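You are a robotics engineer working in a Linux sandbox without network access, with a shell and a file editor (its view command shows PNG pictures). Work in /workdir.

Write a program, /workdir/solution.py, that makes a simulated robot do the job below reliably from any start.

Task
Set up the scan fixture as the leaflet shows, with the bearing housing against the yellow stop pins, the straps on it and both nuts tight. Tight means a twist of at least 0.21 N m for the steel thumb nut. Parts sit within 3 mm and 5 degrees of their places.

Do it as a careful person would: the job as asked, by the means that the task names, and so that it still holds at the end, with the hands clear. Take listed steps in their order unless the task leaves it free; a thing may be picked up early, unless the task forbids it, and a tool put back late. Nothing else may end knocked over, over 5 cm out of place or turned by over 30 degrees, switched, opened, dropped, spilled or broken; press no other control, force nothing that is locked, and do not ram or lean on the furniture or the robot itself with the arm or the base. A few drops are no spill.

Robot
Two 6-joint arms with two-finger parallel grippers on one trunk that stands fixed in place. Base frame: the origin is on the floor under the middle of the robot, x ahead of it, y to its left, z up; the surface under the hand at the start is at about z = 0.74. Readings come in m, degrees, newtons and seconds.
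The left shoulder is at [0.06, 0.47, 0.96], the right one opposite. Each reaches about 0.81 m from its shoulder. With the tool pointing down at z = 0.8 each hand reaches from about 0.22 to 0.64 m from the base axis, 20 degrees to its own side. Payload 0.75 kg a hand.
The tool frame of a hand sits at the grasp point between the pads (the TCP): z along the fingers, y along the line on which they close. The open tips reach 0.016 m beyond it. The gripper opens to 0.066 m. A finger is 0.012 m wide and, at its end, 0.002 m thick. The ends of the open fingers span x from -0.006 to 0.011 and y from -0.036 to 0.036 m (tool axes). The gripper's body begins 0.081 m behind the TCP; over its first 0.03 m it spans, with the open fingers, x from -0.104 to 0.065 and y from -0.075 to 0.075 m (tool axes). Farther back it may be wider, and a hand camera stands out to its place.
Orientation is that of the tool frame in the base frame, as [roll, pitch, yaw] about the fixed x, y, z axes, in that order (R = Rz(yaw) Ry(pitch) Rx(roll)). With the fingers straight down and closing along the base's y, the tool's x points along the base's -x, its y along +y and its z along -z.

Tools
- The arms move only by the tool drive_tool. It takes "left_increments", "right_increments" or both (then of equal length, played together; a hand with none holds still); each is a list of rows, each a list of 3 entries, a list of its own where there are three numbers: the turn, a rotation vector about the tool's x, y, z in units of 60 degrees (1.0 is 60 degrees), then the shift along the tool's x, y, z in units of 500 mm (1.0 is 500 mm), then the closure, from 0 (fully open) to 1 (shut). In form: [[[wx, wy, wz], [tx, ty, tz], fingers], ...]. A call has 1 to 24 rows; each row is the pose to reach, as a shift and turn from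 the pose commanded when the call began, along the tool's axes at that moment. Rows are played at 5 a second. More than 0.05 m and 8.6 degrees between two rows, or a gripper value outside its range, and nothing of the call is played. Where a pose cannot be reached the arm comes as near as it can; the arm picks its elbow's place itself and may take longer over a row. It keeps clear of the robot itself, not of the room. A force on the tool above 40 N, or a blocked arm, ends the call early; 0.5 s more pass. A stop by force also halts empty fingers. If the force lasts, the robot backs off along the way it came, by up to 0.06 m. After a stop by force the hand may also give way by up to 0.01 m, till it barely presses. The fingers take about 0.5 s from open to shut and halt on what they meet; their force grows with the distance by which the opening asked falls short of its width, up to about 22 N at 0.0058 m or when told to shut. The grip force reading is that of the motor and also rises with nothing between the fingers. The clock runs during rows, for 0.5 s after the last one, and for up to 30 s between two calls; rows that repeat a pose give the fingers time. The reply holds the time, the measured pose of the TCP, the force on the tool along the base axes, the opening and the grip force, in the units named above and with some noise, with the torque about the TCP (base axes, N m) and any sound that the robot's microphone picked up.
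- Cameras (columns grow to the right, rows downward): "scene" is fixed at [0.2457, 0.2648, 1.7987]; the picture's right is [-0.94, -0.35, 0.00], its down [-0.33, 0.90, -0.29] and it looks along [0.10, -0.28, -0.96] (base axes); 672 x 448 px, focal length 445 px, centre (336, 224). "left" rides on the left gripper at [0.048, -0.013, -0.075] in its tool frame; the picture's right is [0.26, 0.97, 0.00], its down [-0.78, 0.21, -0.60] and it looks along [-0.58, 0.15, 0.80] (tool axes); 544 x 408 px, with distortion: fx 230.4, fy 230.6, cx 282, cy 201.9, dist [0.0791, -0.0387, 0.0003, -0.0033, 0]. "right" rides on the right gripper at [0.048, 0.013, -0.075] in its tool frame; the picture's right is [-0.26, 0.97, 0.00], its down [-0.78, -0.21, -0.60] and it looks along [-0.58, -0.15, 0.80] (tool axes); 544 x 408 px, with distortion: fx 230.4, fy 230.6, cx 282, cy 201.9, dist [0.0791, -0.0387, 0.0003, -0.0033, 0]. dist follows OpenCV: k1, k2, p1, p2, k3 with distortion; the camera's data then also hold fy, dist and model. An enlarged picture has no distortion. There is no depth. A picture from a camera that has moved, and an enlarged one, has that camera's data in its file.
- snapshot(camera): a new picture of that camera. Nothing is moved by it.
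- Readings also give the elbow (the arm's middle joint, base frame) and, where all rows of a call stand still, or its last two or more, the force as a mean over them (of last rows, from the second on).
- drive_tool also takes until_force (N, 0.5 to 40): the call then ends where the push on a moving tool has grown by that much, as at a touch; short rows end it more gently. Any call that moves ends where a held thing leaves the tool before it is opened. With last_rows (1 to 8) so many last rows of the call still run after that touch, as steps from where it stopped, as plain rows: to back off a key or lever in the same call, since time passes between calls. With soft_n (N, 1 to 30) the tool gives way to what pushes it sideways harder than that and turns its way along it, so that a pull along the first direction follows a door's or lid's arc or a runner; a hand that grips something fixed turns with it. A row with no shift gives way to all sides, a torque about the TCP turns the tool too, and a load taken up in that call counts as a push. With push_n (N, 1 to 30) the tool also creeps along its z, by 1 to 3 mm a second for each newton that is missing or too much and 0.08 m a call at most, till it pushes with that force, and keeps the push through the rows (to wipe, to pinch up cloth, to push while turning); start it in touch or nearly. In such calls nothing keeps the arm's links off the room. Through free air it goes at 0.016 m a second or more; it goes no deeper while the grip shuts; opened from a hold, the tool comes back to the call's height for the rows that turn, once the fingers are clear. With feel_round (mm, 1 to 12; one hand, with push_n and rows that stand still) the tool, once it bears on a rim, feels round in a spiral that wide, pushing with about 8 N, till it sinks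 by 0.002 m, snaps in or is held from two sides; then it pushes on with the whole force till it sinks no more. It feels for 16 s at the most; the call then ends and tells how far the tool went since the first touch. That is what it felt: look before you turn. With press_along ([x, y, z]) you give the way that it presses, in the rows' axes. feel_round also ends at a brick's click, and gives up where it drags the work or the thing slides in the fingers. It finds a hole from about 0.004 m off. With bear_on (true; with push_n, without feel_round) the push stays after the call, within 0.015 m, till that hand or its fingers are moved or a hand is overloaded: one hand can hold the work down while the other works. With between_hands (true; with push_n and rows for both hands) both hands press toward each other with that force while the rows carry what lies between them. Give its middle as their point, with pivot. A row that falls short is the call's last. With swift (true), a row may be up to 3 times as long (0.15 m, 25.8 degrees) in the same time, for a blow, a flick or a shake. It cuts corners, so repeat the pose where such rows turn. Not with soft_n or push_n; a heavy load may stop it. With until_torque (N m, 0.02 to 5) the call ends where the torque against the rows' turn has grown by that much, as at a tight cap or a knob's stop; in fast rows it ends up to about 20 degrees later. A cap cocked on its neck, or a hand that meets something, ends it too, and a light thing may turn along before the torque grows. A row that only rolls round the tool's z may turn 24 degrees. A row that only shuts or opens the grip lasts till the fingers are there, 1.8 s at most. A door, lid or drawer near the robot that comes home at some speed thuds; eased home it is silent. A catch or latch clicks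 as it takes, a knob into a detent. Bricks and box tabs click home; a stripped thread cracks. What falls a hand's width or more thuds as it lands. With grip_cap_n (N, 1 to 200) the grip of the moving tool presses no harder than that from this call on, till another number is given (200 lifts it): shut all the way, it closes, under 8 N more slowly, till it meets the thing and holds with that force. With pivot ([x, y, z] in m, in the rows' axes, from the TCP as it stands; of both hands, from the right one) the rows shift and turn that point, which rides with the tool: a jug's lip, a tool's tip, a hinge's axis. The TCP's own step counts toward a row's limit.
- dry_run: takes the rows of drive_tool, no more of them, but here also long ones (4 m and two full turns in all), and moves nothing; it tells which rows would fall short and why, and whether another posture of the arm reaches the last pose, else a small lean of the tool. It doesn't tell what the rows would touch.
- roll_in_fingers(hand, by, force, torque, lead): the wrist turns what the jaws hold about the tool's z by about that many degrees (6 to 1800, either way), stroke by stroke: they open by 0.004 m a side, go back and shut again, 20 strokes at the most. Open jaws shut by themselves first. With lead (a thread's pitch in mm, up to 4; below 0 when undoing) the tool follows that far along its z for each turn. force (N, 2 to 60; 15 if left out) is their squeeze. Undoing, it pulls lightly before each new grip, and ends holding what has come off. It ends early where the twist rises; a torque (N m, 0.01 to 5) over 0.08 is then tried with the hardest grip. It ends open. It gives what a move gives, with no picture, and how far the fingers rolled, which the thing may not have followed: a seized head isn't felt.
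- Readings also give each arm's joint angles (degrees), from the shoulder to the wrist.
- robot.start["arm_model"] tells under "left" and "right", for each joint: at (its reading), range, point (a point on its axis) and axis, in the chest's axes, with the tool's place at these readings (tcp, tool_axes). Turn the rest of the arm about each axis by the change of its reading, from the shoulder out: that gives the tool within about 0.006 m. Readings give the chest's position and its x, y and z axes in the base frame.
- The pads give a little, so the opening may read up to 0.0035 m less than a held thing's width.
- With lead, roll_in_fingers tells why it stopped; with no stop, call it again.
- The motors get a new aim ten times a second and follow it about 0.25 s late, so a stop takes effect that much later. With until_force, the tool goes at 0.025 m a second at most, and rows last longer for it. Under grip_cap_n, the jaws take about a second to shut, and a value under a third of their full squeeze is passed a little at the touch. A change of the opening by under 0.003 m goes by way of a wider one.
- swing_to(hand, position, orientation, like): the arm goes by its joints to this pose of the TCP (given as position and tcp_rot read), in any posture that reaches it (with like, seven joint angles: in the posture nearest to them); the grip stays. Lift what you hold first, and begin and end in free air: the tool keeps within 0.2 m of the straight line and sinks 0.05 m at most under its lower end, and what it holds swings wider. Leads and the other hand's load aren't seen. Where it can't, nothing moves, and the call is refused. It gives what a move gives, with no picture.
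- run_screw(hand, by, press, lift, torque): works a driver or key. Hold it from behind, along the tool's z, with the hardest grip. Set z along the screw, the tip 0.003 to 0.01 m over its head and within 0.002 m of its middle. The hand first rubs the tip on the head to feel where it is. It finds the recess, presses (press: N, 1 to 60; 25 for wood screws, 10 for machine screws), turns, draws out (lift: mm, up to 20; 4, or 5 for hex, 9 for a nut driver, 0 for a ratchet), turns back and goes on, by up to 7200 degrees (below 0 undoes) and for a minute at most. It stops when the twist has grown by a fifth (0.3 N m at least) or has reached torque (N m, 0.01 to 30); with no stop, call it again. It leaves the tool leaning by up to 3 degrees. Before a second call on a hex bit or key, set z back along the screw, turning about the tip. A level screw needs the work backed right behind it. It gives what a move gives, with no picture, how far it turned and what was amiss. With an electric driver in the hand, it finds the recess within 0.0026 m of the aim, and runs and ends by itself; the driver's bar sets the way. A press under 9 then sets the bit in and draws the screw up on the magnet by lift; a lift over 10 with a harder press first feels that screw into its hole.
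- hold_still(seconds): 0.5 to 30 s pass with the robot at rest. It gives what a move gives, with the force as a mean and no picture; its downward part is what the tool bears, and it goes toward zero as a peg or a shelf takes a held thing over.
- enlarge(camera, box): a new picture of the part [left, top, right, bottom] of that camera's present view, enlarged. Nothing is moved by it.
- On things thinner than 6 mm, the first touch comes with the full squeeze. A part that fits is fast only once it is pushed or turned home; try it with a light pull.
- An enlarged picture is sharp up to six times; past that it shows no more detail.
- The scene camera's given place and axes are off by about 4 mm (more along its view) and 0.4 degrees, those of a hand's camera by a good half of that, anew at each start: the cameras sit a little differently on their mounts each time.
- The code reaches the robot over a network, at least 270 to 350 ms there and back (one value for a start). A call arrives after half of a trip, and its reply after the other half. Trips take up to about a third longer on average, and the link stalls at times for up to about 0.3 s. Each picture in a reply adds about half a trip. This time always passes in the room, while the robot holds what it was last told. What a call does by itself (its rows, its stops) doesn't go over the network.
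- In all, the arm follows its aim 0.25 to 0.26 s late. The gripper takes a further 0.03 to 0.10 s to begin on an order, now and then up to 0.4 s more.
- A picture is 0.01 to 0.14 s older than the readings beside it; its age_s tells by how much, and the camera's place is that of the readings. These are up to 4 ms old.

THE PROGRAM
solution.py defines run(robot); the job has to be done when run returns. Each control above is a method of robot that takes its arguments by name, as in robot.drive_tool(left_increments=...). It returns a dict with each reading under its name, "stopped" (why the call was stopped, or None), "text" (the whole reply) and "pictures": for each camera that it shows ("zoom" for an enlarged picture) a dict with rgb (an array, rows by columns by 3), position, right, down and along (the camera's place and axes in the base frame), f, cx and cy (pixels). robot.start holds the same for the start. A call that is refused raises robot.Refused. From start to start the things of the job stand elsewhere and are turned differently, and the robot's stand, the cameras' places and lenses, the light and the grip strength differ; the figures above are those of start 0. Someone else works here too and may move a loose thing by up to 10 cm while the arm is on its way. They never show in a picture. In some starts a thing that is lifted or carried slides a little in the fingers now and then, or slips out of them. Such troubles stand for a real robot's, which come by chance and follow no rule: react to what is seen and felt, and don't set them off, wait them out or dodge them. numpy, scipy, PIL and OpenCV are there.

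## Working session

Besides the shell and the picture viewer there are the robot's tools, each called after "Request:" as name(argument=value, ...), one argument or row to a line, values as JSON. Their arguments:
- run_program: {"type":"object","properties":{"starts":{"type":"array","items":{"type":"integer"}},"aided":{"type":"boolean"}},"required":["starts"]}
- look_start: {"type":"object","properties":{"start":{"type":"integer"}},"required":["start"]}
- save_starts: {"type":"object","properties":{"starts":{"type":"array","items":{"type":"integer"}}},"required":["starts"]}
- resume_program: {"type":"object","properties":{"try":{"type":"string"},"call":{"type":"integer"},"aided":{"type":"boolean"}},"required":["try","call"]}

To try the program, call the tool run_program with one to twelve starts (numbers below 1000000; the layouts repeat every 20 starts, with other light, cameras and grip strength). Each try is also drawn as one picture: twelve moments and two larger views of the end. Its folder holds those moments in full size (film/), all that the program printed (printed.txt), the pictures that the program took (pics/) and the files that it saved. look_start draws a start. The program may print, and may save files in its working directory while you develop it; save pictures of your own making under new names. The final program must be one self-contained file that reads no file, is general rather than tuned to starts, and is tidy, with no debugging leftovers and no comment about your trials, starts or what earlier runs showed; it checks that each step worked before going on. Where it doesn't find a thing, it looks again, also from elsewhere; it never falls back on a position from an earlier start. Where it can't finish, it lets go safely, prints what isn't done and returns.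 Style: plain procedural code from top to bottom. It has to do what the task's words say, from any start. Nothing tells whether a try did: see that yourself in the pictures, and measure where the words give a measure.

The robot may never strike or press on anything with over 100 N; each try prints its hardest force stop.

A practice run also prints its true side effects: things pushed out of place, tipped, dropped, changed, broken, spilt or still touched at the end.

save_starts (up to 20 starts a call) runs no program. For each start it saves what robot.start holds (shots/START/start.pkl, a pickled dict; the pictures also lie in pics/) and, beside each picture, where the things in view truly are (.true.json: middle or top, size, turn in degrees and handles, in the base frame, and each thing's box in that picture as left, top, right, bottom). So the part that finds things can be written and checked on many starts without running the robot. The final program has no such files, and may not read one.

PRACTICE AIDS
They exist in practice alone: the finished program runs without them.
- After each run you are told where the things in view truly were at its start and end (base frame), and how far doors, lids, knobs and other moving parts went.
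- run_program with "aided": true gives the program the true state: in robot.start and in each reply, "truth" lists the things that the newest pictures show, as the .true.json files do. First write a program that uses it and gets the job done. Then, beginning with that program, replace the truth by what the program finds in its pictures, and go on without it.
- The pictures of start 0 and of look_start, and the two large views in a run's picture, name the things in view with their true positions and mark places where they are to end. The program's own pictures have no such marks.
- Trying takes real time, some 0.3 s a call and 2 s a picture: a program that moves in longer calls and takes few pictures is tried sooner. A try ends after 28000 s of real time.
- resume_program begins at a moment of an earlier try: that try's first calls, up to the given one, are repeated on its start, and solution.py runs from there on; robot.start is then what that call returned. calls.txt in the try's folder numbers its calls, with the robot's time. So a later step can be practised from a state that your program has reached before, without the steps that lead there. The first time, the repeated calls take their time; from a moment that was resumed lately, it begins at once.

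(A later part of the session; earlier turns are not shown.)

```bash
cd /workdir; cat dev/find.py dev/shapes.py
```

```text
# ---------------------------------------------------------------- finding parts

EDGE_CONTRAST = 0.35


def seen_edges(picture, part, floor, others):
    """The part's edge points that the picture can show, their normals in it, and their number with nothing in the way."""
    place, axes = part['pose']
    eye = picture['pose'][0]
    points, ways = outline(SHAPES[part['kind']], (eye - place) @ axes)
    points, ways = place + points @ axes.T, ways @ axes.T
    facing = (points[:, 2] > floor - 0.0003) & ~blocked(points, eye, [part])
    if picture['camera'] in SIDE and S[picture['camera']]['held']:
        facing &= ~behind_fingers(picture, points, 2 * SHAPES[part['kind']]['radius'])
    keep = facing & ~blocked(points, eye, others)
    along = project(picture, points[keep] + ways[keep] * 1e-4) - project(picture, points[keep])
    return points[keep], unit(along)[:, ::-1] * [1, -1], facing.sum()


def edge_steps(picture, pixels, normals, width):
    """How much the colour changes across each of these places."""
    change = sample(picture['edges'], pixels + normals * width) - sample(picture['edges'], pixels - normals * width)
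    return np.linalg.norm(change, axis=-1)


def nearest_edges(picture, pixels, normals, reach):
    """How far along its normal each place is from an edge of the picture, whether it has one and whether it is seen."""
    steps = np.linspace(-reach, reach, 17)
    slope = edge_steps(picture, pixels[:, None] + normals[:, None] * steps[:, None], normals[:, None], 1.0)
    seen, slope = np.isfinite(slope).all(1), np.nan_to_num(slope)
    peaks = (slope[:, 1:-1] >= np.maximum(slope[:, :-2], slope[:, 2:])) * slope[:, 1:-1]
    best = (peaks * np.exp(-(steps[1:-1] / reach) ** 2)).argmax(1)
    before, at, after = (slope[np.arange(len(best)), best + k] for k in range(3))
    offset = steps[best + 1] + reach / 8 * np.clip(0.5 * (before - after) / (before - 2 * at + after - 1e-9), -1, 1)
    return offset, seen & (peaks.max(1) > EDGE_CONTRAST), seen


def locate(pictures, part, spread, floor, frame=np.eye(3), pivot=None, instead=None):
    """Fits the part to the pictures, within a spread of shifts and turns along the frame's axes.

    Returns the part with its new pose and the share of its edges that were found ('match')."""
    spread, (place, axes) = np.array(spread, float), part['pose']
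    pivot = place if pivot is None else pivot
    others = [thing for thing in S['things'] if thing is not part and thing is not instead]
    draws = np.random.default_rng(0)

    def moved(changes, points):
        turns = Rotation.from_rotvec(changes[:, 3:] @ frame.T).as_matrix()
        return pivot + (changes[:, :3] @ frame.T)[:, None] + (points - pivot) @ turns.transpose(0, 2, 1)

    def changed(change):
        return dict(part, pose=(moved(change[None], place[None])[0, 0], rot(frame @ change[3:]) @ axes))

    def views(change, changes):
        """For each picture: its pixels per metre, the edges' pixels under the changes, their normals and number."""
        found = changed(change)
        for picture in pictures:
            points, normals, count = seen_edges(picture, found, floor, others)
            if len(points) >= 20:
                points = place + (points - found['pose'][0]) @ rot(frame @ change[3:])
                scale = picture['f'] / np.linalg.norm(place - picture['pose'][0])
                yield picture, scale, project(picture, moved(changes, points)), normals, count

    change = np.zeros(6)
    for share, width in ((1, 0.0013), (0.35, 0.0008), (0.12, 0.0005)):
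        changes = change + draws.uniform(-1, 1, (800, 6)) * spread * share
        steps = [edge_steps(picture, pixels, normals, max(width * scale, 1.0))
                 for picture, scale, pixels, normals, _ in views(change, changes)]
        if not steps:
            return dict(part, match=0.0)
        steps = np.hstack(steps)
        merit = np.nan_to_num(steps / (steps + 1.5), nan=0.2).mean(1) - 0.01 * ((changes / spread) ** 2).sum(1)
        change = changes[merit.argmax()]
    for reach in (0.001, 0.0007, 0.0005, 0.0005):
        rows, expected = [], 0
        for picture, scale, pixels, normals, count in views(change, np.vstack([change, change + np.diag(spread) * 1e-3])):
            offset, good, seen = nearest_edges(picture, pixels[0], normals, max(reach * scale, 2.0))
            slopes = ((pixels[1:] - pixels[0]) * normals).sum(2).T * 1e3
            rows.append(np.c_[offset, slopes][good] / max(0.0002 * scale, 0.5))
            expected += max(seen.sum(), 0.6 * count)
        if not rows:
            return dict(part, match=0.0)
        offset, slopes, step = np.vstack(rows)[:, 0], np.vstack(rows)[:, 1:], np.zeros(6)
        for _ in range(4):
            weight = 1 / (1 + (offset - slopes @ step) ** 2) / 9
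            step = np.linalg.solve(slopes.T @ (slopes * weight[:, None]) + 4 * np.eye(6),
                                   slopes.T @ (offset * weight) - 4 * change / spread)
        change = change + step * spread
    return dict(changed(change), match=(np.abs(offset - slopes @ step) < 1.5).sum() / expected)


def colours(picture, part, inner, outer):
    """The colours of a ring on the part's top face."""
    place, axes = part['pose']
    ring = circle(16) * np.linspace(inner, outer, 3)[:, None, None] + UP * SHAPES[part['kind']]['top']
    values = sample(picture['image'], project(picture, place + ring.reshape(-1, 3) @ axes.T))
    return np.median(np.nan_to_num(values), 0) + 3


def green_bar(picture, pose):
    """How much of a strap's bar in this pose the picture shows as green."""
    face = block((0.015, -0.007, 0.0085), (0.047, 0.007, 0.0085), 0.004)
    red, green, _ = sample(picture['image'], project(picture, pose[0] + face @ pose[1].T), 0).T
    return np.mean(green > 1.2 * red + 3)


def looks_right(picture, part):
    kind = part['kind']
    inner, outer = {'post': (0.0052, 0.008), 'pin': (0, 0.006), 'button': (0, 0.004), 'standoff': (0.006, 0.008),
                    'housing': (0.018, 0.02)}.get(kind, (0.0065, 0.01))
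    red, green, blue = face = colours(picture, part, inner, outer)
    middle = colours(picture, part, 0, 0.0025)
    if kind == 'standoff':
        return red > 1.4 * green and middle.max() < 0.8 * red
    if kind == 'pin':
        return blue < 0.6 * green and green > 0.65 * red
    if kind == 'strap':
        return green > 1.2 * red and green_bar(picture, part['pose']) > 0.6
    grey = face.min() > 0.65 * face.max()
    if kind == 'post':
        return middle.mean() > 1.3 * face.mean()
    if kind == 'sleeve':
        return grey and face.mean() < 0.55 * picture['bright'] and middle.mean() < face.mean()
    return grey and face.mean() > 0.3 * picture['bright']


def round_tops(picture, kind, floor, middle):
    """Places near the middle where the picture shows circles like those on top of such a part."""
    form = SHAPES[kind]
    radii = [form['radius'], *form['marks'][:, 0], *form['bore'][:1, 0]] + [0.005] * (kind == 'button')
    step = 0.0008
    grid = level_grid(np.r_[middle[:2], floor + form['top']], (0.22, 0.22), step)
    top = sample(picture['edges'], project(picture, grid))
    along, across = (np.nan_to_num(cv2.Sobel(top, -1, dx, 1 - dx, scale=0.25)) for dx in (0, 1))
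    power = (along ** 2 + across ** 2).sum(2)
    twice = ((along ** 2 - across ** 2).sum(2) / (power + 0.7), (2 * along * across).sum(2) / (power + 0.7))
    half = int(form['radius'] / step) + 3
    x, y = np.mgrid[-half:half + 1, -half:half + 1]
    band = sum(np.exp(-(np.hypot(x, y) - radius / step) ** 2) / radius for radius in radii)
    score = sum(cv2.filter2D(field, -1, band / band.sum() * wave(2 * np.arctan2(y, x)))
                for field, wave in zip(twice, (np.cos, np.sin)))
    peaks = np.argwhere((score > 0.22) & (score >= cv2.dilate(score, np.ones((13, 13)))))
    return [np.r_[grid[i, j, :2], floor] for i, j in sorted(peaks, key=lambda p: -score[tuple(p)])[:25]]


def best_yaw(picture, kind, place):
    def merit(angle):
        points, normals, _ = seen_edges(picture, dict(kind=kind, pose=(place, about_z(angle))), place[2], [])
        steps = edge_steps(picture, project(picture, points), normals, 2.5)
        colour = green_bar(picture, upright(place, angle)) if kind == 'strap' else 0
        return np.nan_to_num(steps / (steps + 1.5), nan=0.2).mean() + colour

    return max(np.radians(np.arange(0, 90, 2) if kind == 'housing' else np.arange(0, 360, 5)), key=merit)


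def confirm(picture, part, reach, instead=None):
    """The part, fitted within reach of its supposed place at the same height, if the picture shows it there."""
    kind, pose = part['kind'], part['pose']
    turn = 1e-6 if SHAPES[kind]['box'] is None and stands(pose) else 0.12
    found = locate([picture], part, [reach, reach, 0.0005, 1e-6, 1e-6, turn], floor_under(kind, pose), instead=instead)
    return found if found['match'] > 0.5 and (not stands(pose) or looks_right(picture, found)) else None


def loose(kind):
    return [thing for thing in S['things'] if thing['kind'] == kind and thing['state'] == 'loose']


def forget(part):
    S['things'] = [thing for thing in S['things'] if thing is not part]


def missing(kind):
    return STOCK[kind] - sum(thing['kind'] == kind for thing in S['things'])


def take_stock(picture, kind, middle):
    """Notes the parts of this kind that stand in a rack or on the table in the picture."""
    floor = RACK if SHAPES[kind]['foot'] < 0 else TABLE
    for place in round_tops(picture, kind, floor, middle):
        part = dict(kind=kind, pose=(place, np.eye(3)), state='loose', seen=S['reply']['t'])
        known = [thing for thing in S['things'] if np.linalg.norm((thing['pose'][0] - place)[:2]) < 0.015]
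        same = next((thing for thing in known if thing['kind'] == kind and thing['state'] == 'loose'), None)
        if (known and not same) or place[0] > 0.8 or block_gaps(place[None] + UP * 0.002).min() < 0.001:
            continue
        if kind != 'strap' and not looks_right(picture, part):
            continue
        if kind == 'strap' and np.subtract(*colours(picture, part, 0.0065, 0.01)[:2]) > 0:
            continue
        if SHAPES[kind]['box'] is not None:
            part['pose'] = (place, about_z(best_yaw(picture, kind, place)))
        found = confirm(picture, part, 0.002, same)
        if found and same:
            same.update(found)
        elif found and (missing(kind) > 0 or found['match'] > 0.6):
            trace('found', kind, found['pose'][0] * 1000, round(found['match'], 2))
            S['things'].append(found)
            if missing(kind) < 0:
                forget(min(loose(kind), key=lambda thing: (thing['seen'], thing['match'])))


# ---------------------------------------------------------------- the shapes of the parts

def shape(outer, bore=(), marks=(), box=None):
    """A turned body from (radius, height) pairs in mm, over the face on which it sits, with a block (two corners)."""
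    outer, bore, marks = (np.reshape(pairs, (-1, 2)) / 1000 for pairs in (outer, bore, marks))
    return dict(outer=outer, bore=bore, marks=marks, box=None if box is None else np.array(box) / 1000,
                radius=outer[:, 0].max(), foot=outer[0, 1], top=outer[-1, 1])


SHAPES = {
    'post': shape([(3, -11), (4, -10), (4, 0), (8, 0), (8, 22.7), (12, 22.7), (12, 36.8), (11, 37.9)],
                  marks=[(4, 37.9), (9, 37.9)]),
    'pin': shape([(3, -11), (4, -10), (4, 0), (7.6, 0), (7.6, 49.7), (5.7, 51.7)]),
    'standoff': shape([(3, -11), (4, -10), (4, 0), (8.95, 0), (8.95, 25.7)], [(4.25, 14), (4.25, 24.8), (5.3, 25.7)]),
    'sleeve': shape([(10.95, 0), (10.95, 43.8)], [(4.5, 0), (4.5, 43), (5.6, 43.8)]),
    'strap': shape([(12, 0), (12, 9.5)], [(4.55, 0), (4.55, 8.7), (5.6, 9.5)], box=[(8, -8.8, 0), (49.7, 8.8, 8.5)]),
    'housing': shape([(23, 5.3), (23, 39.5), (21.5, 41)], [(16, 0), (16, 41)], box=[(-72, -72, 0), (72, 72, 5.3)]),
    'nut': shape([(8, 0), (8, 6.5), (13.4, 6.5), (13.4, 17.2)], [(4.7, 0), (4.7, 17.2)]),
    'button': shape([(3, -9), (4, -8), (4, 0), (8, 0), (8, 8.7), (5, 11.8)]),
    'stud': shape([(4, 0), (4, 68), (3, 69)]),
}

# A finger in mm, as (x from, x to, thickness, z) in the tool frame, and the blocks of the gripper's body.
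FINGER = np.array([(-1.5, 8.5, 2.5, 16), (-6.5, 21, 13, -25), (-11, 31, 26, -52), (-8, 28, 40, -62), (-8, 28, 42, -81)])
FINGERTIP = np.array([(-3.6, 0, 1), (-1.1, 0, 16), (8.5, 0, 16), (8.5, 2.8, 16), (12.4, 6.6, 1)])
BODY = np.array([[(-30, -75, -111), (35, 75, -81)], [(35, -28, -111), (65, 28, -78)], [(-104, -30, -160), (-30, 30, -90)]])


def block(low, high, step):
    """Points that fill a block."""
    spans = [np.linspace(a, b, int(np.ceil(abs(b - a) / step)) + 1) for a, b in zip(low, high)]
    return np.stack(np.meshgrid(*spans), -1).reshape(-1, 3)


def finger_points(opening, margin=0.0):
    """Points of the finger on the tool's +y side, slice by slice from its tip."""
    slices = []
    for z in np.r_[16:-25:-4, -25:-82:-7]:
        low, high, thick = (np.interp(-z, -FINGER[:, 3], FINGER[:, k]) for k in range(3))
        slices.append(block((low - margin, -margin, z + margin), (high + margin, thick + margin, z + margin), 6 - z / 10))
    return [points / 1000 + [0, opening / 2, 0] for points in slices]


def inside(form, points, skin=0.0002):
    """Which points, given in the shape's own frame, lie within it."""
    radius, height = np.hypot(points[..., 0], points[..., 1]), points[..., 2]
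    within = radius < np.interp(height, *form['outer'].T[::-1], left=0, right=0) - skin
    if form['box'] is not None:
        within |= ((points > form['box'][0] + skin) & (points < form['box'][1] - skin)).all(-1)
    if len(form['bore']):
        within &= radius > np.interp(height, *form['bore'].T[::-1], left=0) + skin
    return within


def outline(form, eye):
    """Points on the edges and contours of a shape for an eye in its own frame, and the edges' directions there."""
    points, ways = [], []

    def stroke(start, end):
        count = int(np.clip(np.linalg.norm(end - start) / 0.0015, 1, 30))
        points.append(start + (end - start) * ((np.arange(count) + 0.5) / count)[:, None])
        ways.append(np.tile(unit(end - start), (count, 1)))

    for radius, height in np.vstack([form['outer'], form['bore'][1:], form['marks']]):
        around = circle(int(np.clip(radius * 4000, 12, 60)))
        points.append(around * radius + UP * height)
        ways.append(np.cross(UP, around))
    for (low_radius, low), (high_radius, high) in zip(form['outer'], form['outer'][1:]):
        reach = low_radius + (high_radius - low_radius) * (eye[2] - low) / max(high - low, 1e-6)
        if high - low > 0.002 and abs(reach) < np.hypot(*eye[:2]):
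            for sign in (-1, 1):
                out = about_z(np.arctan2(eye[1], eye[0]) + sign * np.arccos(reach / np.hypot(*eye[:2])))[:, 0]
                stroke(out * low_radius + UP * low, out * high_radius + UP * high)
    if form['box'] is not None:
        for corner in np.ndindex(2, 2, 2):
            for step in np.eye(3, dtype=int)[np.array(corner) == 0]:
                stroke(form['box'][corner, range(3)], form['box'][corner + step, range(3)])
    return np.vstack(points), np.vstack(ways)


@functools.cache
def body_points(kind):
    return outline(SHAPES[kind], UP)[0]


def body_of(part):
    return part['pose'][0] + body_points(part['kind']) @ part['pose'][1].T


def floor_under(kind, pose):
    """The height of what a part in this pose rests on."""
    return pose[0][2] + (0 if stands(pose) else (body_points(kind) @ pose[1][2]).min())


def sight_lines(points, eye):
    return points[:, None] + unit(eye - points)[:, None] * np.r_[0.0006, 0.001:0.09:0.0012][:, None]


def behind_fingers(picture, points, gap):
    """Which points of a held part the fingers hide."""
    offset, axes = S[picture['camera']]['seen_mount']
    local = offset + (points - picture['pose'][0]) @ picture['pose'][1] @ axes.T
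    x, y, z = np.moveaxis(sight_lines(local, offset) * 1000, -1, 0)
    low, high, thick = (np.interp(-z, -FINGER[:, 3], FINGER[:, k]) for k in range(3))
    outward = np.abs(y) - gap * 500
    return ((-60 < z) & (z < 17.5) & (low - 1 < x) & (x < high + 1) & (-0.7 < outward) & (outward < thick + 1)).any(1)


def blocked(points, eye, things):
    """Which points are hidden from the eye by these things."""
    rays = sight_lines(points, eye)
    hidden = np.zeros(len(points), bool)
    for thing in things:
        form, (place, axes) = SHAPES[thing['kind']], thing['pose']
        size = form['top'] + (form['radius'] if form['box'] is None else 0.1)
        near = np.linalg.norm(np.cross(place - points, unit(eye - points)), axis=1) < size
        hidden[near] |= inside(form, (rays[near] - place) @ axes).any(1)
    return hidden


def mask_fingers(picture):
    mask = np.zeros(picture['rgb'].shape[:2], np.uint8)
    slices = finger_points(picture['opening'], 1.2)
    for side in (-1, 1):
        for pair in zip(slices, slices[1:]):
            pixels = project(picture, np.vstack(pair) * [1, side, 1], S[picture['camera']]['seen_mount'])
            cv2.fillConvexPoly(mask, cv2.convexHull(np.clip(pixels, -9000, 9000).astype(np.int32)), 1)
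    return mask > 0


def find_fingers(picture):
    """Where the camera truly sits on the hand, from the outline of the dark fingertips, and how well that fits."""
    mount = S[picture['camera']]['mount']
    corners = FINGERTIP / 1000 + [0, picture['opening'] / 2, 0]
    starts, ways = corners[[0, 1, 3]], np.diff(corners, axis=0)[[0, 1, 3]]
    points = (starts + ways * np.linspace(0.08, 0.92, 12)[:, None, None]).reshape(-1, 3)
    points, ways = np.vstack([points, points * [1, -1, 1]]), np.vstack([ways] * 12 + [ways * [-1, 1, -1]] * 12)
    normals = unit(project(picture, points + ways * 0.01, mount) - project(picture, points, mount))[:, ::-1] * [1, -1]
    light = np.log(picture['image'].max(2) + 10)
    draws, shift = np.random.default_rng(0), np.zeros(3)
    for spread, width in ((0.01, 6), (0.003, 3), (0.0015, 1.5), (0.0007, 1), (0.0003, 1)):
        shifts = shift + draws.uniform(-spread, spread, (2000, 3))
        pixels = project(picture, points + shifts[:, None], mount)
        step = np.nan_to_num(sample(light, pixels + normals * width) - sample(light, pixels - normals * width))
        merit = (step / (np.abs(step) + 0.5)).mean(1)
        shift = shifts[merit.argmax()]
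    return merit.max(), (mount[0] - shift, mount[1])
```

```bash
cd /workdir; cat dev/plate.py dev/trace.py dev/e9.py dev/mock.py dev/off.py
```

```text
# ---------------------------------------------------------------- pictures

HAND_PICTURE = np.array([544.0, 408.0])


def given_pose(picture):
    u, _, v = np.linalg.svd(np.stack([picture['right'], picture['down'], picture['along']], 1))
    return np.array(picture['position'], float), u @ v


def project(picture, points, pose=None):
    place, axes = picture['pose'] if pose is None else pose
    local = (points - place) @ axes
    depth = np.maximum(local[..., 2], 1e-3)
    x, y = local[..., 0] / depth, local[..., 1] / depth
    if picture.get('dist') is not None:
        k1, k2, p1, p2, k3 = picture['dist']
        r2 = np.minimum(x * x + y * y, 2.6)
        grow = 1 + r2 * (k1 + r2 * (k2 + r2 * k3))
        x, y = (x * grow + 2 * p1 * x * y + p2 * (r2 + 2 * x * x), y * grow + 2 * p2 * x * y + p1 * (r2 + 2 * y * y))
    return np.stack([picture['cx'] - 0.5 + picture['f'] * x,
                     picture['cy'] - 0.5 + picture.get('fy', picture['f']) * y], -1)


def sample(image, pixels, outside=np.nan):
    """Values of a float image at an array of pixels."""
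    grid = np.clip(pixels.reshape(-1, pixels.shape[-2], 2), -9, 9000).astype(np.float32)
    values = cv2.remap(image, grid[..., 0], grid[..., 1], cv2.INTER_LINEAR,
                       borderMode=cv2.BORDER_CONSTANT, borderValue=(outside,) * 4)
    return values.reshape(pixels.shape[:-1] + image.shape[2:])


def level_grid(centre, half, step):
    """Points of a level plane round a centre."""
    x, y = np.meshgrid(np.arange(-half[0], half[0], step), np.arange(-half[1], half[1], step), indexing='ij')
    return centre + np.stack([x, y, 0 * x], -1)


def photograph(camera, box=None):
    robot = S['robot']
    reply = robot.snapshot(camera=camera) if box is None else robot.enlarge(camera=camera, box=box)
    picture = dict(reply['pictures'][camera if box is None else 'zoom'], camera=camera)
    picture['pose'] = given_pose(picture)
    if camera in SIDE:
        arm = S[camera]
        axes = picture['pose'][1] @ arm['mount'][1].T
        picture['q'] = nominal_joints(camera, picture['pose'][0] - axes @ arm['mount'][0], axes)
        picture['pose'] = camera_pose(camera, picture['q'])
        picture['opening'] = arm['opening']
        if arm['held']:
            arm['held']['pose'] = held_pose(camera)
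    trace_picture(picture, reply)
    return prepared(picture)


def close_up(hand, points, margin):
    """An enlarged picture round these points."""
    pose = camera_pose(hand, S[hand]['q'])
    pixels = project(S[hand]['lens'], points[:, None] + np.vstack([np.eye(3), -np.eye(3)]) * margin, pose).reshape(-1, 2)
    size = HAND_PICTURE
    half = size / 2 * np.clip((np.ptp(pixels, axis=0) / size).max(), 1 / 6, 0.8)
    middle = np.clip((pixels.min(0) + pixels.max(0)) / 2, half, size - half)
    return photograph(hand, [*(middle - half).tolist(), *(middle + half).tolist()])


def prepared(picture):
    picture['image'] = cv2.GaussianBlur(picture['rgb'].astype(np.float32), (0, 0), 0.7)
    picture['bright'] = np.percentile(picture['image'].mean(2), 90)
    picture['edges'] = np.sqrt(picture['image'] + 4)
    picture['fingers'] = mask_fingers(picture) if picture['camera'] in SIDE else np.zeros(picture['rgb'].shape[:2], bool)
    if picture['camera'] not in SIDE or not S[picture['camera']]['held']:
        picture['edges'][picture['fingers']] = np.nan
    return picture


# ---------------------------------------------------------------- the plate

TABLE = 0.74
RACK = 0.761
PLATE = np.array([0.56, 0.0, 0.756])
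PITCH = 0.04
RINGS = {(-2, 3): 'white', (2, 3): 'white', (-2, -3): 'white', (2, -3): 'white', (2, 1): 'yellow', (2, -1): 'yellow',
         (1, 2): 'yellow', (1, 0): 'red', (-1, 1): 'red', (-1, -1): 'red'}
GRID = [(row, column) for row in range(-2, 3) for column in range(-3, 4)]
HOLES = PLATE + PITCH * np.c_[GRID, np.zeros(len(GRID))]
HOLE_MARKS = np.array([RINGS.get(cell, 'plain') for cell in GRID])
HOLE_RADIUS, RING_INNER, RING_OUTER = 0.0043, 0.0096, 0.0129


def circle(count):
    angles = np.linspace(0, 2 * np.pi, count, endpoint=False)
    return np.stack([np.cos(angles), np.sin(angles), 0 * angles], 1)


def disc(half, radius):
    y, x = np.mgrid[-half:half + 1, -half:half + 1]
    return np.clip(radius + 0.5 - np.hypot(x, y), 0, 1).astype(np.float32)


def shifted(pose, change):
    return pose[0] + change[:3], rot(change[3:6]) @ pose[1]


def plate_marks(picture):
    """Rings and holes that the picture shows, as places in the plate's plane and their kinds."""
    grid = level_grid(PLATE, (0.17, 0.21), 0.001)
    top = sample(picture['image'], project(picture, grid), 0)
    light = np.log(top.max(2) + 12)
    band = disc(16, 12.3) - disc(16, 10.2) > 0.5
    places, kinds = [], []
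    for template, least in ((disc(16, 13) - disc(16, 9.5) - 0.6 * disc(16, 4.3), 0.55), (-disc(9, 4.3), 0.7)):
        size = len(template)
        match = cv2.matchTemplate(light, template, cv2.TM_CCOEFF_NORMED)
        for i, j in np.argwhere((match > least) & (match >= cv2.dilate(match, np.ones((15, 15))))):
            place = grid[i + size // 2, j + size // 2]
            if light[i:i + size, j:j + size].std() < 0.05 or any(np.linalg.norm(place - p) < 0.012 for p in places):
                continue
            kind = 'plain'
            if size == len(band):
                red, green, blue = np.median(top[i:i + size, j:j + size][band], 0) + 1
                kind = 'white' if blue > 0.7 * red else 'yellow' if green > 0.55 * red else 'red'
            places.append(place)
            kinds.append(kind)
    return np.array(places), np.array(kinds)


def match_plate(picture):
    """A rough camera pose from the plate's marks, for a camera that may be off by several degrees."""
    places, kinds = plate_marks(picture)
    if len(places) < 5:
        return None
    eye = picture['pose'][0]
    rays = unit(places - eye)
    unlike = np.where((kinds[:, None] == HOLE_MARKS) | (kinds[:, None] == 'plain'), 0, 1)
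    weight = np.where(kinds == 'plain', 1, 2.5)

    def landing(change):
        way, start = rays @ rot(change[3:]).T, eye + change[:3]
        return start + way * ((PLATE[2] - start[2]) / np.minimum(way[:, 2], -0.02))[:, None]

    def gaps(change):
        return np.linalg.norm(landing(change)[:, None] - HOLES, axis=2) + unlike

    def merit(change, width):
        return weight @ np.exp(-(gaps(change).min(1) / width) ** 2)

    tries = []
    for i, j in np.argwhere((kinds[:, None] == HOLE_MARKS) & (kinds[:, None] != 'plain')):
        towards = unit(HOLES[j] - eye)
        swing = np.cross(rays[i], towards)
        if np.linalg.norm(swing) > 0.25:
            continue
        change = max((np.r_[0, 0, 0, rotvec(rot(towards * roll) @ rot(swing))]
                      for roll in np.radians(np.arange(-10.5, 11, 1.5))), key=lambda c: merit(c, 0.008))
        for limit in (0.012, 0.008, 0.004):
            gap = gaps(change)
            near, partner = gap.min(1) < limit, HOLES[gap.argmin(1)]
            change = least_squares(
                lambda c: np.r_[(landing(c) - partner)[near, :2].ravel() / 0.001, c[:3] / 0.01, c[3:] / 0.08],
                change, loss='soft_l1', max_nfev=8).x
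        tries.append((merit(change, 0.003), change))
    best = max(tries, key=lambda t: t[0], default=(0, None))
    return shifted(picture['pose'], best[1]) if best[0] > 8 else None


def fit_plate(picture, pose):
    """Fits the camera pose to the edges of the rings and holes. Returns the pose and its root information."""
    around = circle(24)
    rims = [(hole, kind) for hole, mark in zip(HOLES, HOLE_MARKS) for kind in range(1 if mark == 'plain' else 3)]
    kind = np.repeat([k for _, k in rims], len(around))
    outward = np.tile(around, (len(rims), 1))
    centres = np.repeat([hole for hole, _ in rims], len(around), 0)
    radius = np.array([HOLE_RADIUS, RING_INNER, RING_OUTER])
    sign = np.array([1, 1, -1])[kind]
    light = np.where(picture['fingers'], np.nan, picture['image'].max(2))
    open_to_view = ~np.any([blocked(centres + outward * (radius[kind][:, None] + margin), pose[0], S['things'])
                            for margin in (-0.0015, 0.0015)], 0)
    steps = np.linspace(-1, 1, 17)
    change = np.zeros(9)

    def rim_pixels(c, push=0.0):
        return project(picture, centres + outward * (radius + c[6:])[kind][:, None] + push, shifted(pose, c))

    for reach in (0.002, 0.0012, 0.001):
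        pixels = rim_pixels(change)
        normal = unit(rim_pixels(change, np.cross(UP, outward) * 1e-4) - pixels)[:, ::-1] * [1, -1]
        span = (normal * (rim_pixels(change, outward * reach) - pixels)).sum(1)
        across = normal * (np.sign(span) * np.maximum(np.abs(span), 1.5))[:, None]
        profile = sample(light, pixels[:, None] + across[:, None] * steps[:, None])
        slope = np.nan_to_num((profile[:, 2:] - profile[:, :-2]) * sign[:, None])
        contrast = np.nan_to_num(sign * (profile[:, -2:].mean(1) - profile[:, :2].mean(1)) / (profile.mean(1) + 10))
        good = (slope.argmax(1) % 14 > 0) & (contrast > 0.2) & open_to_view
        if good.sum() < 60:
            return None
        peak = np.maximum(slope - 0.5 * slope.max(1, keepdims=True), 0) + 1e-9
        edges = pixels + across * (peak @ steps[1:-1] / peak.sum(1))[:, None]
        fit = least_squares(
            lambda c: np.r_[((rim_pixels(c) - edges) * normal).sum(1)[good], c[:3] / 0.02, c[3:6] / 0.05, c[6:] / 0.002],
            change, loss='cauchy', f_scale=0.3, x_scale=np.repeat([0.001, 0.01, 0.001], 3), max_nfev=12)
        change = fit.x
    if (np.abs(fit.fun) < 0.5).sum() < max(80, 0.5 * good.sum()):
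        return None
    spread = np.linalg.inv(fit.jac.T @ fit.jac)[:6, :6] * 0.5 ** 2 + np.diag(np.repeat([0.0002, 0.0005], 3) ** 2)
    return shifted(pose, change), np.linalg.cholesky(np.linalg.inv(spread)).T


def pose_gap(first, second):
    return np.r_[first[0] - second[0], cv2.Rodrigues(first[1] @ second[1].T)[0].ravel()]


def learn_from_plate(picture, rough=False):
    """Adds a hand picture of the plate to the arm's calibration, and gives the picture its measured pose."""
    hand, arm = picture['camera'], S[picture['camera']]
    start = match_plate(picture) if rough else picture['pose']
    fit = fit_plate(picture, start) if start else None
    if fit is None:
        return False
    if not rough: trace('plate', hand, pose_gap(fit[0], picture['pose']) * np.repeat([1000, 57.3], 3))
    view = (picture['q'], gravity_torques(hand, picture['q'])) + fit
    arm['views'] = arm['views'][:6] + arm['views'][6:][-5:] + [view]

    def misses(errors):
        gaps = [weight @ pose_gap(camera_pose(hand, q, errors, torques), pose) for q, torques, pose, weight in arm['views']]
        return np.concatenate(gaps + [gaps[-1], errors / ERROR_PRIOR])

    arm['errors'] = least_squares(misses, arm['errors'], x_scale=ERROR_PRIOR, max_nfev=6).x
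    picture['pose'] = fit[0]
    return True


import pickle, copy, os, time
T0 = time.time()
LOG, CALLS, CKPT = [], [], []
np.set_printoptions(precision=2, suppress=True, linewidth=200)
TRACE = open('trace.txt', 'w')
def trace(*a):
    print('%6.1f' % S['reply']['t'], *a, file=TRACE, flush=True)
def trace_picture(p, reply):
    S['last_truth'] = {'truth': reply.get('truth', [])}
    LOG.append({k: v for k, v in p.items() if k not in ('image', 'hidden')})
    LOG[-1]['t'] = S['reply']['t']; LOG[-1]['truth'] = reply.get('truth'); LOG[-1]['tag'] = S.get('tag')
    if p['camera'] in SIDE: LOG[-1]['arm'] = {k: S[p['camera']].get(k) for k in ('errors', 'mount', 'seen_mount', 'grip')}; LOG[-1]['held'] = [i for i, t in enumerate(S['things']) if t is S[p['camera']]['held']]
    LOG[-1]['things'] = [dict(t) for t in S['things']]; LOG[-1]['blocks'] = list(S['blocks'])
def trace_call(h):
    r = S['reply']; CALLS.append(dict(t=r['t'], hand=h, aim=S[h]['aim'], q=S[h]['q'], force=r[h + '_ft_force'], torque=r[h + '_wrist_torque'], load=S[h]['load'], bias=S[h]['bias'], opening=S[h]['opening']))
    for line in r['text'].split('\n'):
        if 'sound' in line.lower() or 'heard' in line.lower(): trace('SOUND', line)
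class Counted:
    def __init__(self, robot): self.robot, self.n, self.start, self.Refused = robot, 0, robot.start, robot.Refused
    def __getattr__(self, name):
        def call(**k):
            self.n += 1
            return getattr(self.robot, name)(**k)
        return call
def checkpoint(label):
    state = copy.deepcopy({k: v for k, v in S.items() if k not in ('robot', 'reply')})
    CKPT.append(dict(label=label, n=S['robot'].n, t=S['reply']['t'], state=state, reply={k: v for k, v in S['reply'].items() if k not in ('pictures', 'truth')}))
    trace('== checkpoint', len(CKPT) - 1, label, 'call', S['robot'].n)
def restore(robot, run, index):
    c = pickle.load(open('/workdir/runs/%s/ckpt.pkl' % run, 'rb'))[index]
    S.clear(); S.update(c['state'], robot=robot, reply=c['reply']); robot.n = c['n']
    return c['label']
def run(robot):
    try: main(Counted(robot))
    except Exception:
        import traceback; traceback.print_exc(file=TRACE); print('EXCEPTION')
    finally:
        trace('wall', time.time() - T0, 'cpu', time.process_time())
        for name, data in (('calls', CALLS), ('log', LOG), ('ckpt', CKPT)): pickle.dump(data, open(name + '.pkl', 'wb'))
NAMES = {'housing': 'housing', 'nut': 'nut', 'strap': 'strap', 'sleeve': 'sleeve', 'pin': 'stop pin', 'post': 'post', 'standoff': 'standoff', 'button': 'button'}
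def truth_of(camera, kind, near=None):
    if 'truth' not in S['robot'].start: return ''
    r = S['robot'].snapshot(camera=camera) if near is not None else S['last_truth']
    return [(t['centre'], t['yaw'], t.get('tilt')) for t in r.get('truth', []) if NAMES[kind] in t['name'] and (near is None or np.linalg.norm(np.subtract(t['centre'], near)[:2]) < 0.012)]
def scene_tiles():
    for box in ([0, 0, 672, 448], [0, 0, 336, 224], [336, 0, 672, 224], [0, 224, 336, 448], [336, 224, 672, 448]):
        photograph('scene', box)
def record_drop(hand, part):
    if 'truth' not in S['robot'].start: return
    tag = S.get('tag'); S['tag'] = 'drop ' + part['kind']
    for h in SIDE: go_home(h)
    photograph('scene', [40, 40, 520, 360]); photograph('scene')
    known = [t['pose'][0] for t in S['things'] if t['kind'] == part['kind']] + S.setdefault('gone', [])
    ts = [t for t in S['last_truth'].get('truth', []) if NAMES[part['kind']] in t['name']]
    ts = [t for t in ts if min([np.linalg.norm((p - t['centre'])[:2]) for p in known] + [9]) > (0.026 if part['kind'] == 'strap' else 0.008)]
    trace('LIES', part['kind'], 'from', part['pose'][0] * 1000, ts)
    for t in ts[:1]:
        c = np.array(t['centre']); S['gone'].append(c)
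        if c[2] > 0.7: views_of(nearest_hand(c), c[None], 0.1 if part['kind'] == 'housing' else 0.055)
    S['tag'] = tag
_find = find_again
def find_again(kind):
    _find(kind)
    if missing(kind): trace('GIVEN UP', kind); STOCK[kind] -= missing(kind)
def which(robot):
    for s in range(20):
        st = pickle.load(open('/workdir/shots/%d/start.pkl' % s, 'rb'))
        if np.allclose(st['left_position'], robot.start['left_position'], atol=3e-4) and np.allclose(st['right_position'], robot.start['right_position'], atol=3e-4) and np.abs(st['pictures']['scene']['rgb'].astype(float) - robot.start['pictures']['scene']['rgb']).mean() < 8: return s
def drop_one(kind, seat, rng):
    route = plan_route(loose(kind), upright(seat[0], np.round(yaw_of(loose(kind)[0]['pose']) / (np.pi / 2)) * np.pi / 2) if kind == 'housing' else seat)
    if not route: return
    part, hand, ta, pa, end = route
    for h in SIDE: go_home(h)
    S['tag'] = 'ref'; photograph('scene', [40, 40, 520, 360]); S['tag'] = kind
    if not take(hand, part, ta): return
    pose = tool_for(hand, raised(end, rise_for(kind, end) + 0.018), pa)
    S[hand]['home'] = False
    path = way(hand, (above_all(hand, tool_pose(hand)), 0.02), (above_all(hand, pose), 0.04))
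    k = rng.integers(1, max(len(path) - 1, 2))
    follow(hand, path[:k])
    part['pose'] = held_pose(hand); S[hand].update(held=None, load=0.0)
    follow(hand, path[k:], 1 - opening_for(kind) / FULL_OPENING)
    forget(part); STOCK[kind] -= 1
    hold = S['robot'].hold_still(seconds=2)
    record_drop(hand, part)
def main(robot):
    start = which(robot)
    begin(robot)
    trace('start', start, os.getcwd())
    prepare()
    rng = np.random.default_rng(start)
    steps = list(enumerate(seats()))
    if start in (1, 3): steps.sort(key=lambda s: s[1][0] == 'housing')
    for index, (kind, seat) in steps:
        S['tag'] = kind
        checkpoint((index, kind))
        try:
            if start in (1, 3) or (start in (5, 6) and index > 11): drop_one(kind, seat, rng)
            else: fit(kind, seat)
        except Trouble as t:
            trace('TROUBLE', t)
            for h in SIDE:
                if S[h]['held']:
                    part = S[h]['held']; forget(part); release(h, kind); STOCK[kind] -= 1
    for hand in SIDE:
        go_home(hand)
    S['tag'] = 'end'; photograph('scene'); trace('END', [(t['name'], t['centre'], t['yaw'], t.get('tilt')) for t in S['last_truth']['truth']])
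"""Offline dry run of the control flow: ideal arm, stubbed vision."""
import sys, os, pickle, numpy as np
os.makedirs('/tmp/mock', exist_ok=True); os.chdir('/tmp/mock')
exec(open('/workdir/solution.py').read())
class Refused(Exception): pass
class Mock:
    Refused = Refused
    def __init__(self, s):
        self.start = pickle.load(open('/workdir/shots/%d/start.pkl' % s, 'rb')); self.t = 0; self.start['truth'] = []
        self.cmd = {h: (np.array(self.start[h + '_position']), Rotation.from_euler('xyz', self.start[h + '_tcp_rot'], degrees=True).as_matrix()) for h in SIDE}
        self.open = {h: 0.066 for h in SIDE}; self.tw = 0; self.turned = 0; self.minq5 = 9
    def q(self, h):
        q = nominal_joints(h, *self.cmd[h]); return q + (droop(h, q)[0] - S[h]['bias'] if S.get(h, {}).get('aim') is not None else 0)
    def reply(self, stopped=None):
        r = dict(t=self.t, stopped=stopped, text='', pictures={})
        for h in SIDE:
            q = self.q(h); p, R = chain(h, q)[:2]
            r.update({h + '_position': p, h + '_tcp_rot': Rotation.from_matrix(R).as_euler('xyz', degrees=True), h + '_opening': self.open[h], h + '_joint angles': np.insert(np.degrees(q), 2, 0), h + '_ft_force': [0, 0, 0], h + '_wrist_torque': [0, 0, self.tw]})
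        return r
    def drive_tool(self, left_increments=None, right_increments=None, until_torque=None, **k):
        h = 'left' if left_increments else 'right'; rows = left_increments or right_increments
        assert 1 <= len(rows) <= 24
        p0, R0 = self.cmd[h]; last = (p0, R0)
        for w, t, g in rows:
            new = p0 + R0 @ np.array(t) * 0.5, R0 @ rot(np.radians(np.array(w) * 60))
            turn = rotvec(last[1].T @ new[1])
            assert np.linalg.norm(new[0] - last[0]) < 0.05 and np.degrees(np.linalg.norm(turn)) < (24 if np.hypot(*turn[:2]) < 1e-3 else 8.6) and 0 <= g <= 1
            q = nominal_joints(h, *new); self.minq5 = min(self.minq5, q[4])
            if q[4] > 2.2 or q[4] < 0.15 or abs(q[5]) > 3.1 or abs(q[3]) > 3.1 or np.abs(q - nominal_joints(h, *last)).max() > 0.6: print('JOINTS', S.get('tag'), np.degrees(q))
            last = new
        self.cmd[h] = last; self.t += 0.2 * len(rows) + 0.9
        near = S[h]['held'] or min(S['things'], key=lambda t: np.linalg.norm(t['pose'][0] + t['pose'][1][:, 2] * GRIPS.get(t['kind'], [9])[0] - tool_pose(h)[0]), default=None)
        self.open[h] = (1 - g) * 0.066 if g < 1 else 2 * SHAPES[near['kind']]['radius'] - 0.001
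        self.turned += bool(until_torque); self.tw = 0.5 if self.turned % 8 == 0 and self.turned else 0.1
        return self.reply('torque' if until_torque and self.turned % 8 == 0 else None)
    def swing_to(self, hand, position, orientation):
        self.cmd[hand] = np.array(position), Rotation.from_euler('xyz', orientation, degrees=True).as_matrix(); self.t += 1.5; return self.reply()
    def hold_still(self, seconds): return self.reply()
    def snapshot(self, camera, box=None):
        p = dict(self.start['pictures'][camera]); self.t += 0.6
        if box: assert 0 <= box[0] < box[2] <= p['rgb'].shape[1] + 1e-6 and 0 <= box[1] < box[3] <= p['rgb'].shape[0] + 1e-6, box
        if camera in SIDE:
            P, R = chain(camera, self.q(camera))[:2]; o, A = S[camera]['mount']; A = R @ A
            p.update(position=P + R @ o, right=A[:, 0], down=A[:, 1], along=A[:, 2])
        return dict(self.reply(), pictures={camera: p, 'zoom': p})
    enlarge = snapshot
s = int(sys.argv[1]); state = pickle.load(open('/workdir/runs/012_start%d/ckpt.pkl' % s, 'rb'))[0]['state']
_locate = locate
def locate(pictures, part, *a, **k):
    _locate(pictures, part, *a, **k); return dict(part, match=0.9)
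def learn_from_plate(p, rough=False): S[p['camera']]['views'].append(0); return True
def find_fingers(p): return 0.6, S[p['camera']]['mount']
def looks_right(*a): return True
def take_stock(p, kind, middle):
    if not S.get('got ' + kind): S['things'] += [t for t in state['things'] if t['kind'] == kind]; S['got ' + kind] = 1
_droop, _follow = droop, follow
def droop(h, q): return _droop(h, q)[0], np.zeros(6)
def follow(*a, force=None, **k): return _follow(*a, force=None if force is None else force * 0, **k)
if len(sys.argv) > 2: exec(sys.argv[2])
m = Mock(s); run(m); print('t', m.t, 'min q5', m.minq5)
import sys, time, json, glob; sys.path.insert(0,'/workdir/dev')
from an import *
for f in ('core','plate','shapes','find','plan'): exec(open(f'/workdir/dev/{f}.py').read())
def trace(*a): print(*a)
def use(p):
    if p['camera'] in SIDE: S[p['camera']]=dict(p['arm'],load=0,held=p['things'][p['held'][0]] if p.get('held') else None)
    S.setdefault('things',[])
    return prepared(p)
def overlay(p,parts,im=None,col=(255,0,255)):
    im=bgr(p,1.1) if im is None else im
    for t in parts:
        pts,n,_=seen_edges(p,t,t.get('floor',0),[])
        for u in project(p,pts): cv2.circle(im,tuple(int(np.clip(x,-999,9999)*16) for x in u),8,col,-1,cv2.LINE_AA,4)
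    return im
def flip(im): return im[::-1,::-1].copy()
```

View /workdir/start0/pics/000_scene.png

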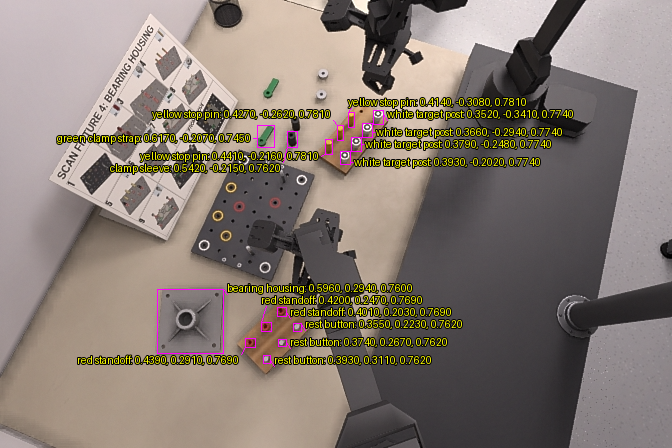

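```bash
cd /workdir; ls runs | tail -15; grep -n "stroke\|bite" runs/018_start28/trace.txt | cut -c1-260 | head -50; grep -n "hop\|housing" runs/018_start28/trace.txt | cut -c1-240 | head -40
```

```text
015_start0
016_start0
017_start0
018_start1
018_start10
018_start11
018_start13
018_start28
018_start29
018_start3
018_start32
018_start36
018_start5
018_start6
018_start7
341:1007.8    stroke -148 0.1 0.0265 [ 1.05  0.32 20.34]
345:1021.6    stroke -149 0.06 0.0267 [-0.41  0.21 21.74]
348:1032.5    stroke -149 0.09 0.0266 [ 0.18  0.12 20.82]
351:1045.7    stroke -148 0.1 0.0263 [ 1.16  0.14 22.18]
354:1058.3    stroke -148 0.1 0.0269 [ 0.14  0.23 21.53]
357:1068.8    stroke -148 0.08 0.0268 [ 0.03  0.33 21.44]
363:1085.6    stroke -148 0.11 0.0264 [ 0.43  0.22 19.71]
370:1100.6    stroke 8 -0.33 0.0266 [-1.01  1.54 22.67]
373:1115.0    bite [0.   0.17 0.24 0.36 0.43 0.48] [-7.92 -0.77 20.94] [-13.0, 10.9, -0.3] []
379:1130.2    bite [0.   0.16 0.17 0.21 0.32 0.53] [-8.84 -0.3  20.44] [-13.9, 12.5, -0.7] []
397:1179.5    stroke 148 0.1 0.0266 [-0.7   1.64 23.48]
403:1195.4    stroke 148 0.1 0.0253 [-0.57  1.32 18.08]
407:1206.8    stroke 148 0.12 0.0265 [-0.73  0.17 19.31]
410:1218.6    stroke 148 0.1 0.0262 [-0.72  0.59 22.32]
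414:1231.8    stroke 148 0.08 0.0264 [-0.85  0.44 22.11]
420:1247.3    stroke 148 0.09 0.0265 [-0.68  0.36 22.42]
425:1262.0    stroke 148 0.15 0.0265 [-0.39  1.55 21.79]
430:1272.4    stroke 3 -0.26 0.0262 [-0.08  0.39 22.21]
436:1289.1    bite [0.   0.24 0.44] [-7.74 -0.14 19.9 ] [-11.5, -8.9, -0.2] []
439:1298.4    bite [0.   0.25 0.29 0.38 0.6 ] [-7.32 -0.23 20.88] [1.1, -0.5, 0.1] []
10:  40.6 found housing [655.04 245.56 739.99] 0.65
217: 590.9 == checkpoint 11 (11, 'housing') call 310
218: 599.9 take left housing lean 30 at [655.04 245.56 739.99] moved [0.25 0.59 0.06] 0.64
226: 620.6    hop [-0.63 -1.17  0.87] -0.16 [-0.13  0.85  0.09] [-10.1, 9.3, 3.3]
227: 624.2    hop [ 1.64 -2.35  0.84] -0.06 [-2.56  2.14 -2.48] [-1.3, -0.1, 4.6]
228: 628.2    hop [ 0.63 -0.13  0.74] 0.07 [-1.5 -0.2 -1.6] [-0.3, 1.4, 6.1]
229: 631.8    hop [ 0.27 -0.49  0.64] 0.05 [-1.1   0.13 -1.18] [0.9, 0.9, 4.1]
230: 635.6    hop [-1.01  0.75  0.94] -0.15 [ 0.25 -1.18  0.46] [-5.9, 5.6, 4.3]
231: 639.2    hop [ 0.44 -0.51  0.72] -0.02 [-1.35  0.26 -1.33] [-1.1, -0.7, 4.6]
232: 643.0    hop [0.93 0.16 0.71] 0.16 [-1.76 -0.52 -1.99] [5.8, -7.3, 6.3]
233: 646.9    hop [ 1.66 -0.74  7.12] -0.15 [-2.95  0.78 -2.75] [-8.0, 7.7, 6.5]
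234: 651.1    hop [ 1.71 -1.32  8.3 ] -0.21 [-3.48  1.12 -3.2 ] [-2.4, 1.8, 7.4]
235: 655.5    hop [-4.27 -3.36  0.54] 0.11 [3.65 2.93 3.5 ] [0.3, -0.3, 5.4]
236: 659.3    hop [-2.15 -1.79  0.84] -0.11 [1.29 1.49 1.44] [-3.1, 3.6, 4.6]
237: 663.1    hop [-0.05 -1.26  0.64] 0.32 [-0.6   0.84 -1.05] [1.6, -2.2, 5.1]
238: 666.9    hop [-2.78 -0.03  0.75] -0.25 [ 1.98 -0.24  2.32] [-9.7, 9.4, 4.3]
239: 670.7    hop [-0.62  0.45  0.73] 0.32 [ 0.22 -1.13 -0.23] [-6.4, 5.6, 3.9]
242: 681.3    housing [560.39   1.43 793.64] 88.93 [-0.73 -0.3   0.77] 0.68 [([0.558, 0.002, 0.814], -91.0, 0)]
247: 695.3    hop [1.43 0.63 0.08] 0.16 [-2.29 -1.28 -2.51] [-6.2, 8.0, 5.6]
248: 699.1    hop [ 1.54 -1.76  0.09] -0.09 [-2.5   1.38 -2.38] [-0.8, 1.6, 4.3]
249: 702.9    hop [ 0.5  -0.76  0.06] -0.07 [-1.6   0.38 -1.52] [-4.5, 3.8, 6.3]
250: 706.7    hop [-0.27 -0.36 -0.03] 0.04 [-0.68 -0.08 -0.74] [-1.5, 1.4, 5.2]
253: 717.3    housing [560.45  -0.05 793.69] 88.86 [-0.86  1.22  0.72] 0.69 [([0.558, 0.0, 0.814], -91.0, 0)]
259: 734.4    hop [ 1.35 -0.2   0.03] -0.07 [-2.27 -0.17 -2.18] [-2.7, 3.0, 5.9]
260: 738.0    hop [ 1.73 -2.42 -0.07] -0.01 [-2.78  2.19 -2.78] [6.8, -6.5, 7.6]
261: 742.0    hop [-0.11 -1.53  0.65] -0.31 [-1.05  1.52 -0.63] [-2.9, 2.0, 7.3]
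262: 745.8    hop [0.11 0.31 0.03] 0.07 [-1.06 -0.6  -1.18] [6.1, -6.2, 7.7]
265: 757.0    housing [559.97   1.38 793.67] 86.51 [-2.07  1.31  2.8 ] 0.65 [([0.557, 0.002, 0.814], -94.0, 0)]
271: 772.3    hop [ 2.64 -0.94  0.14] 0.17 [-3.6   0.61 -3.84] [-3.4, 4.1, 5.5]
272: 776.1    hop [-0.26 -0.15 -0.05] -0.09 [-0.72 -0.18 -0.6 ] [-6.2, 7.7, 6.3]
275: 787.3    housing [560.78   1.15 793.71] 90.3 [-0.18 -0.96 -0.6 ] 0.64 [([0.558, 0.001, 0.814], -90.0, 0)]
500:1458.9 END [('yellow stop pin', [0.638, -0.04, 0.776], -56.0, 0), ('yellow stop pin', [0.598, 0.081, 0.777], -62.0, 2), ('red standoff', [0.598, 0.0, 0.763], -128.0, 0), ('yellow stop pin', [0.638, 0.04, 0.776], -79.0, 0), ('white targe
```

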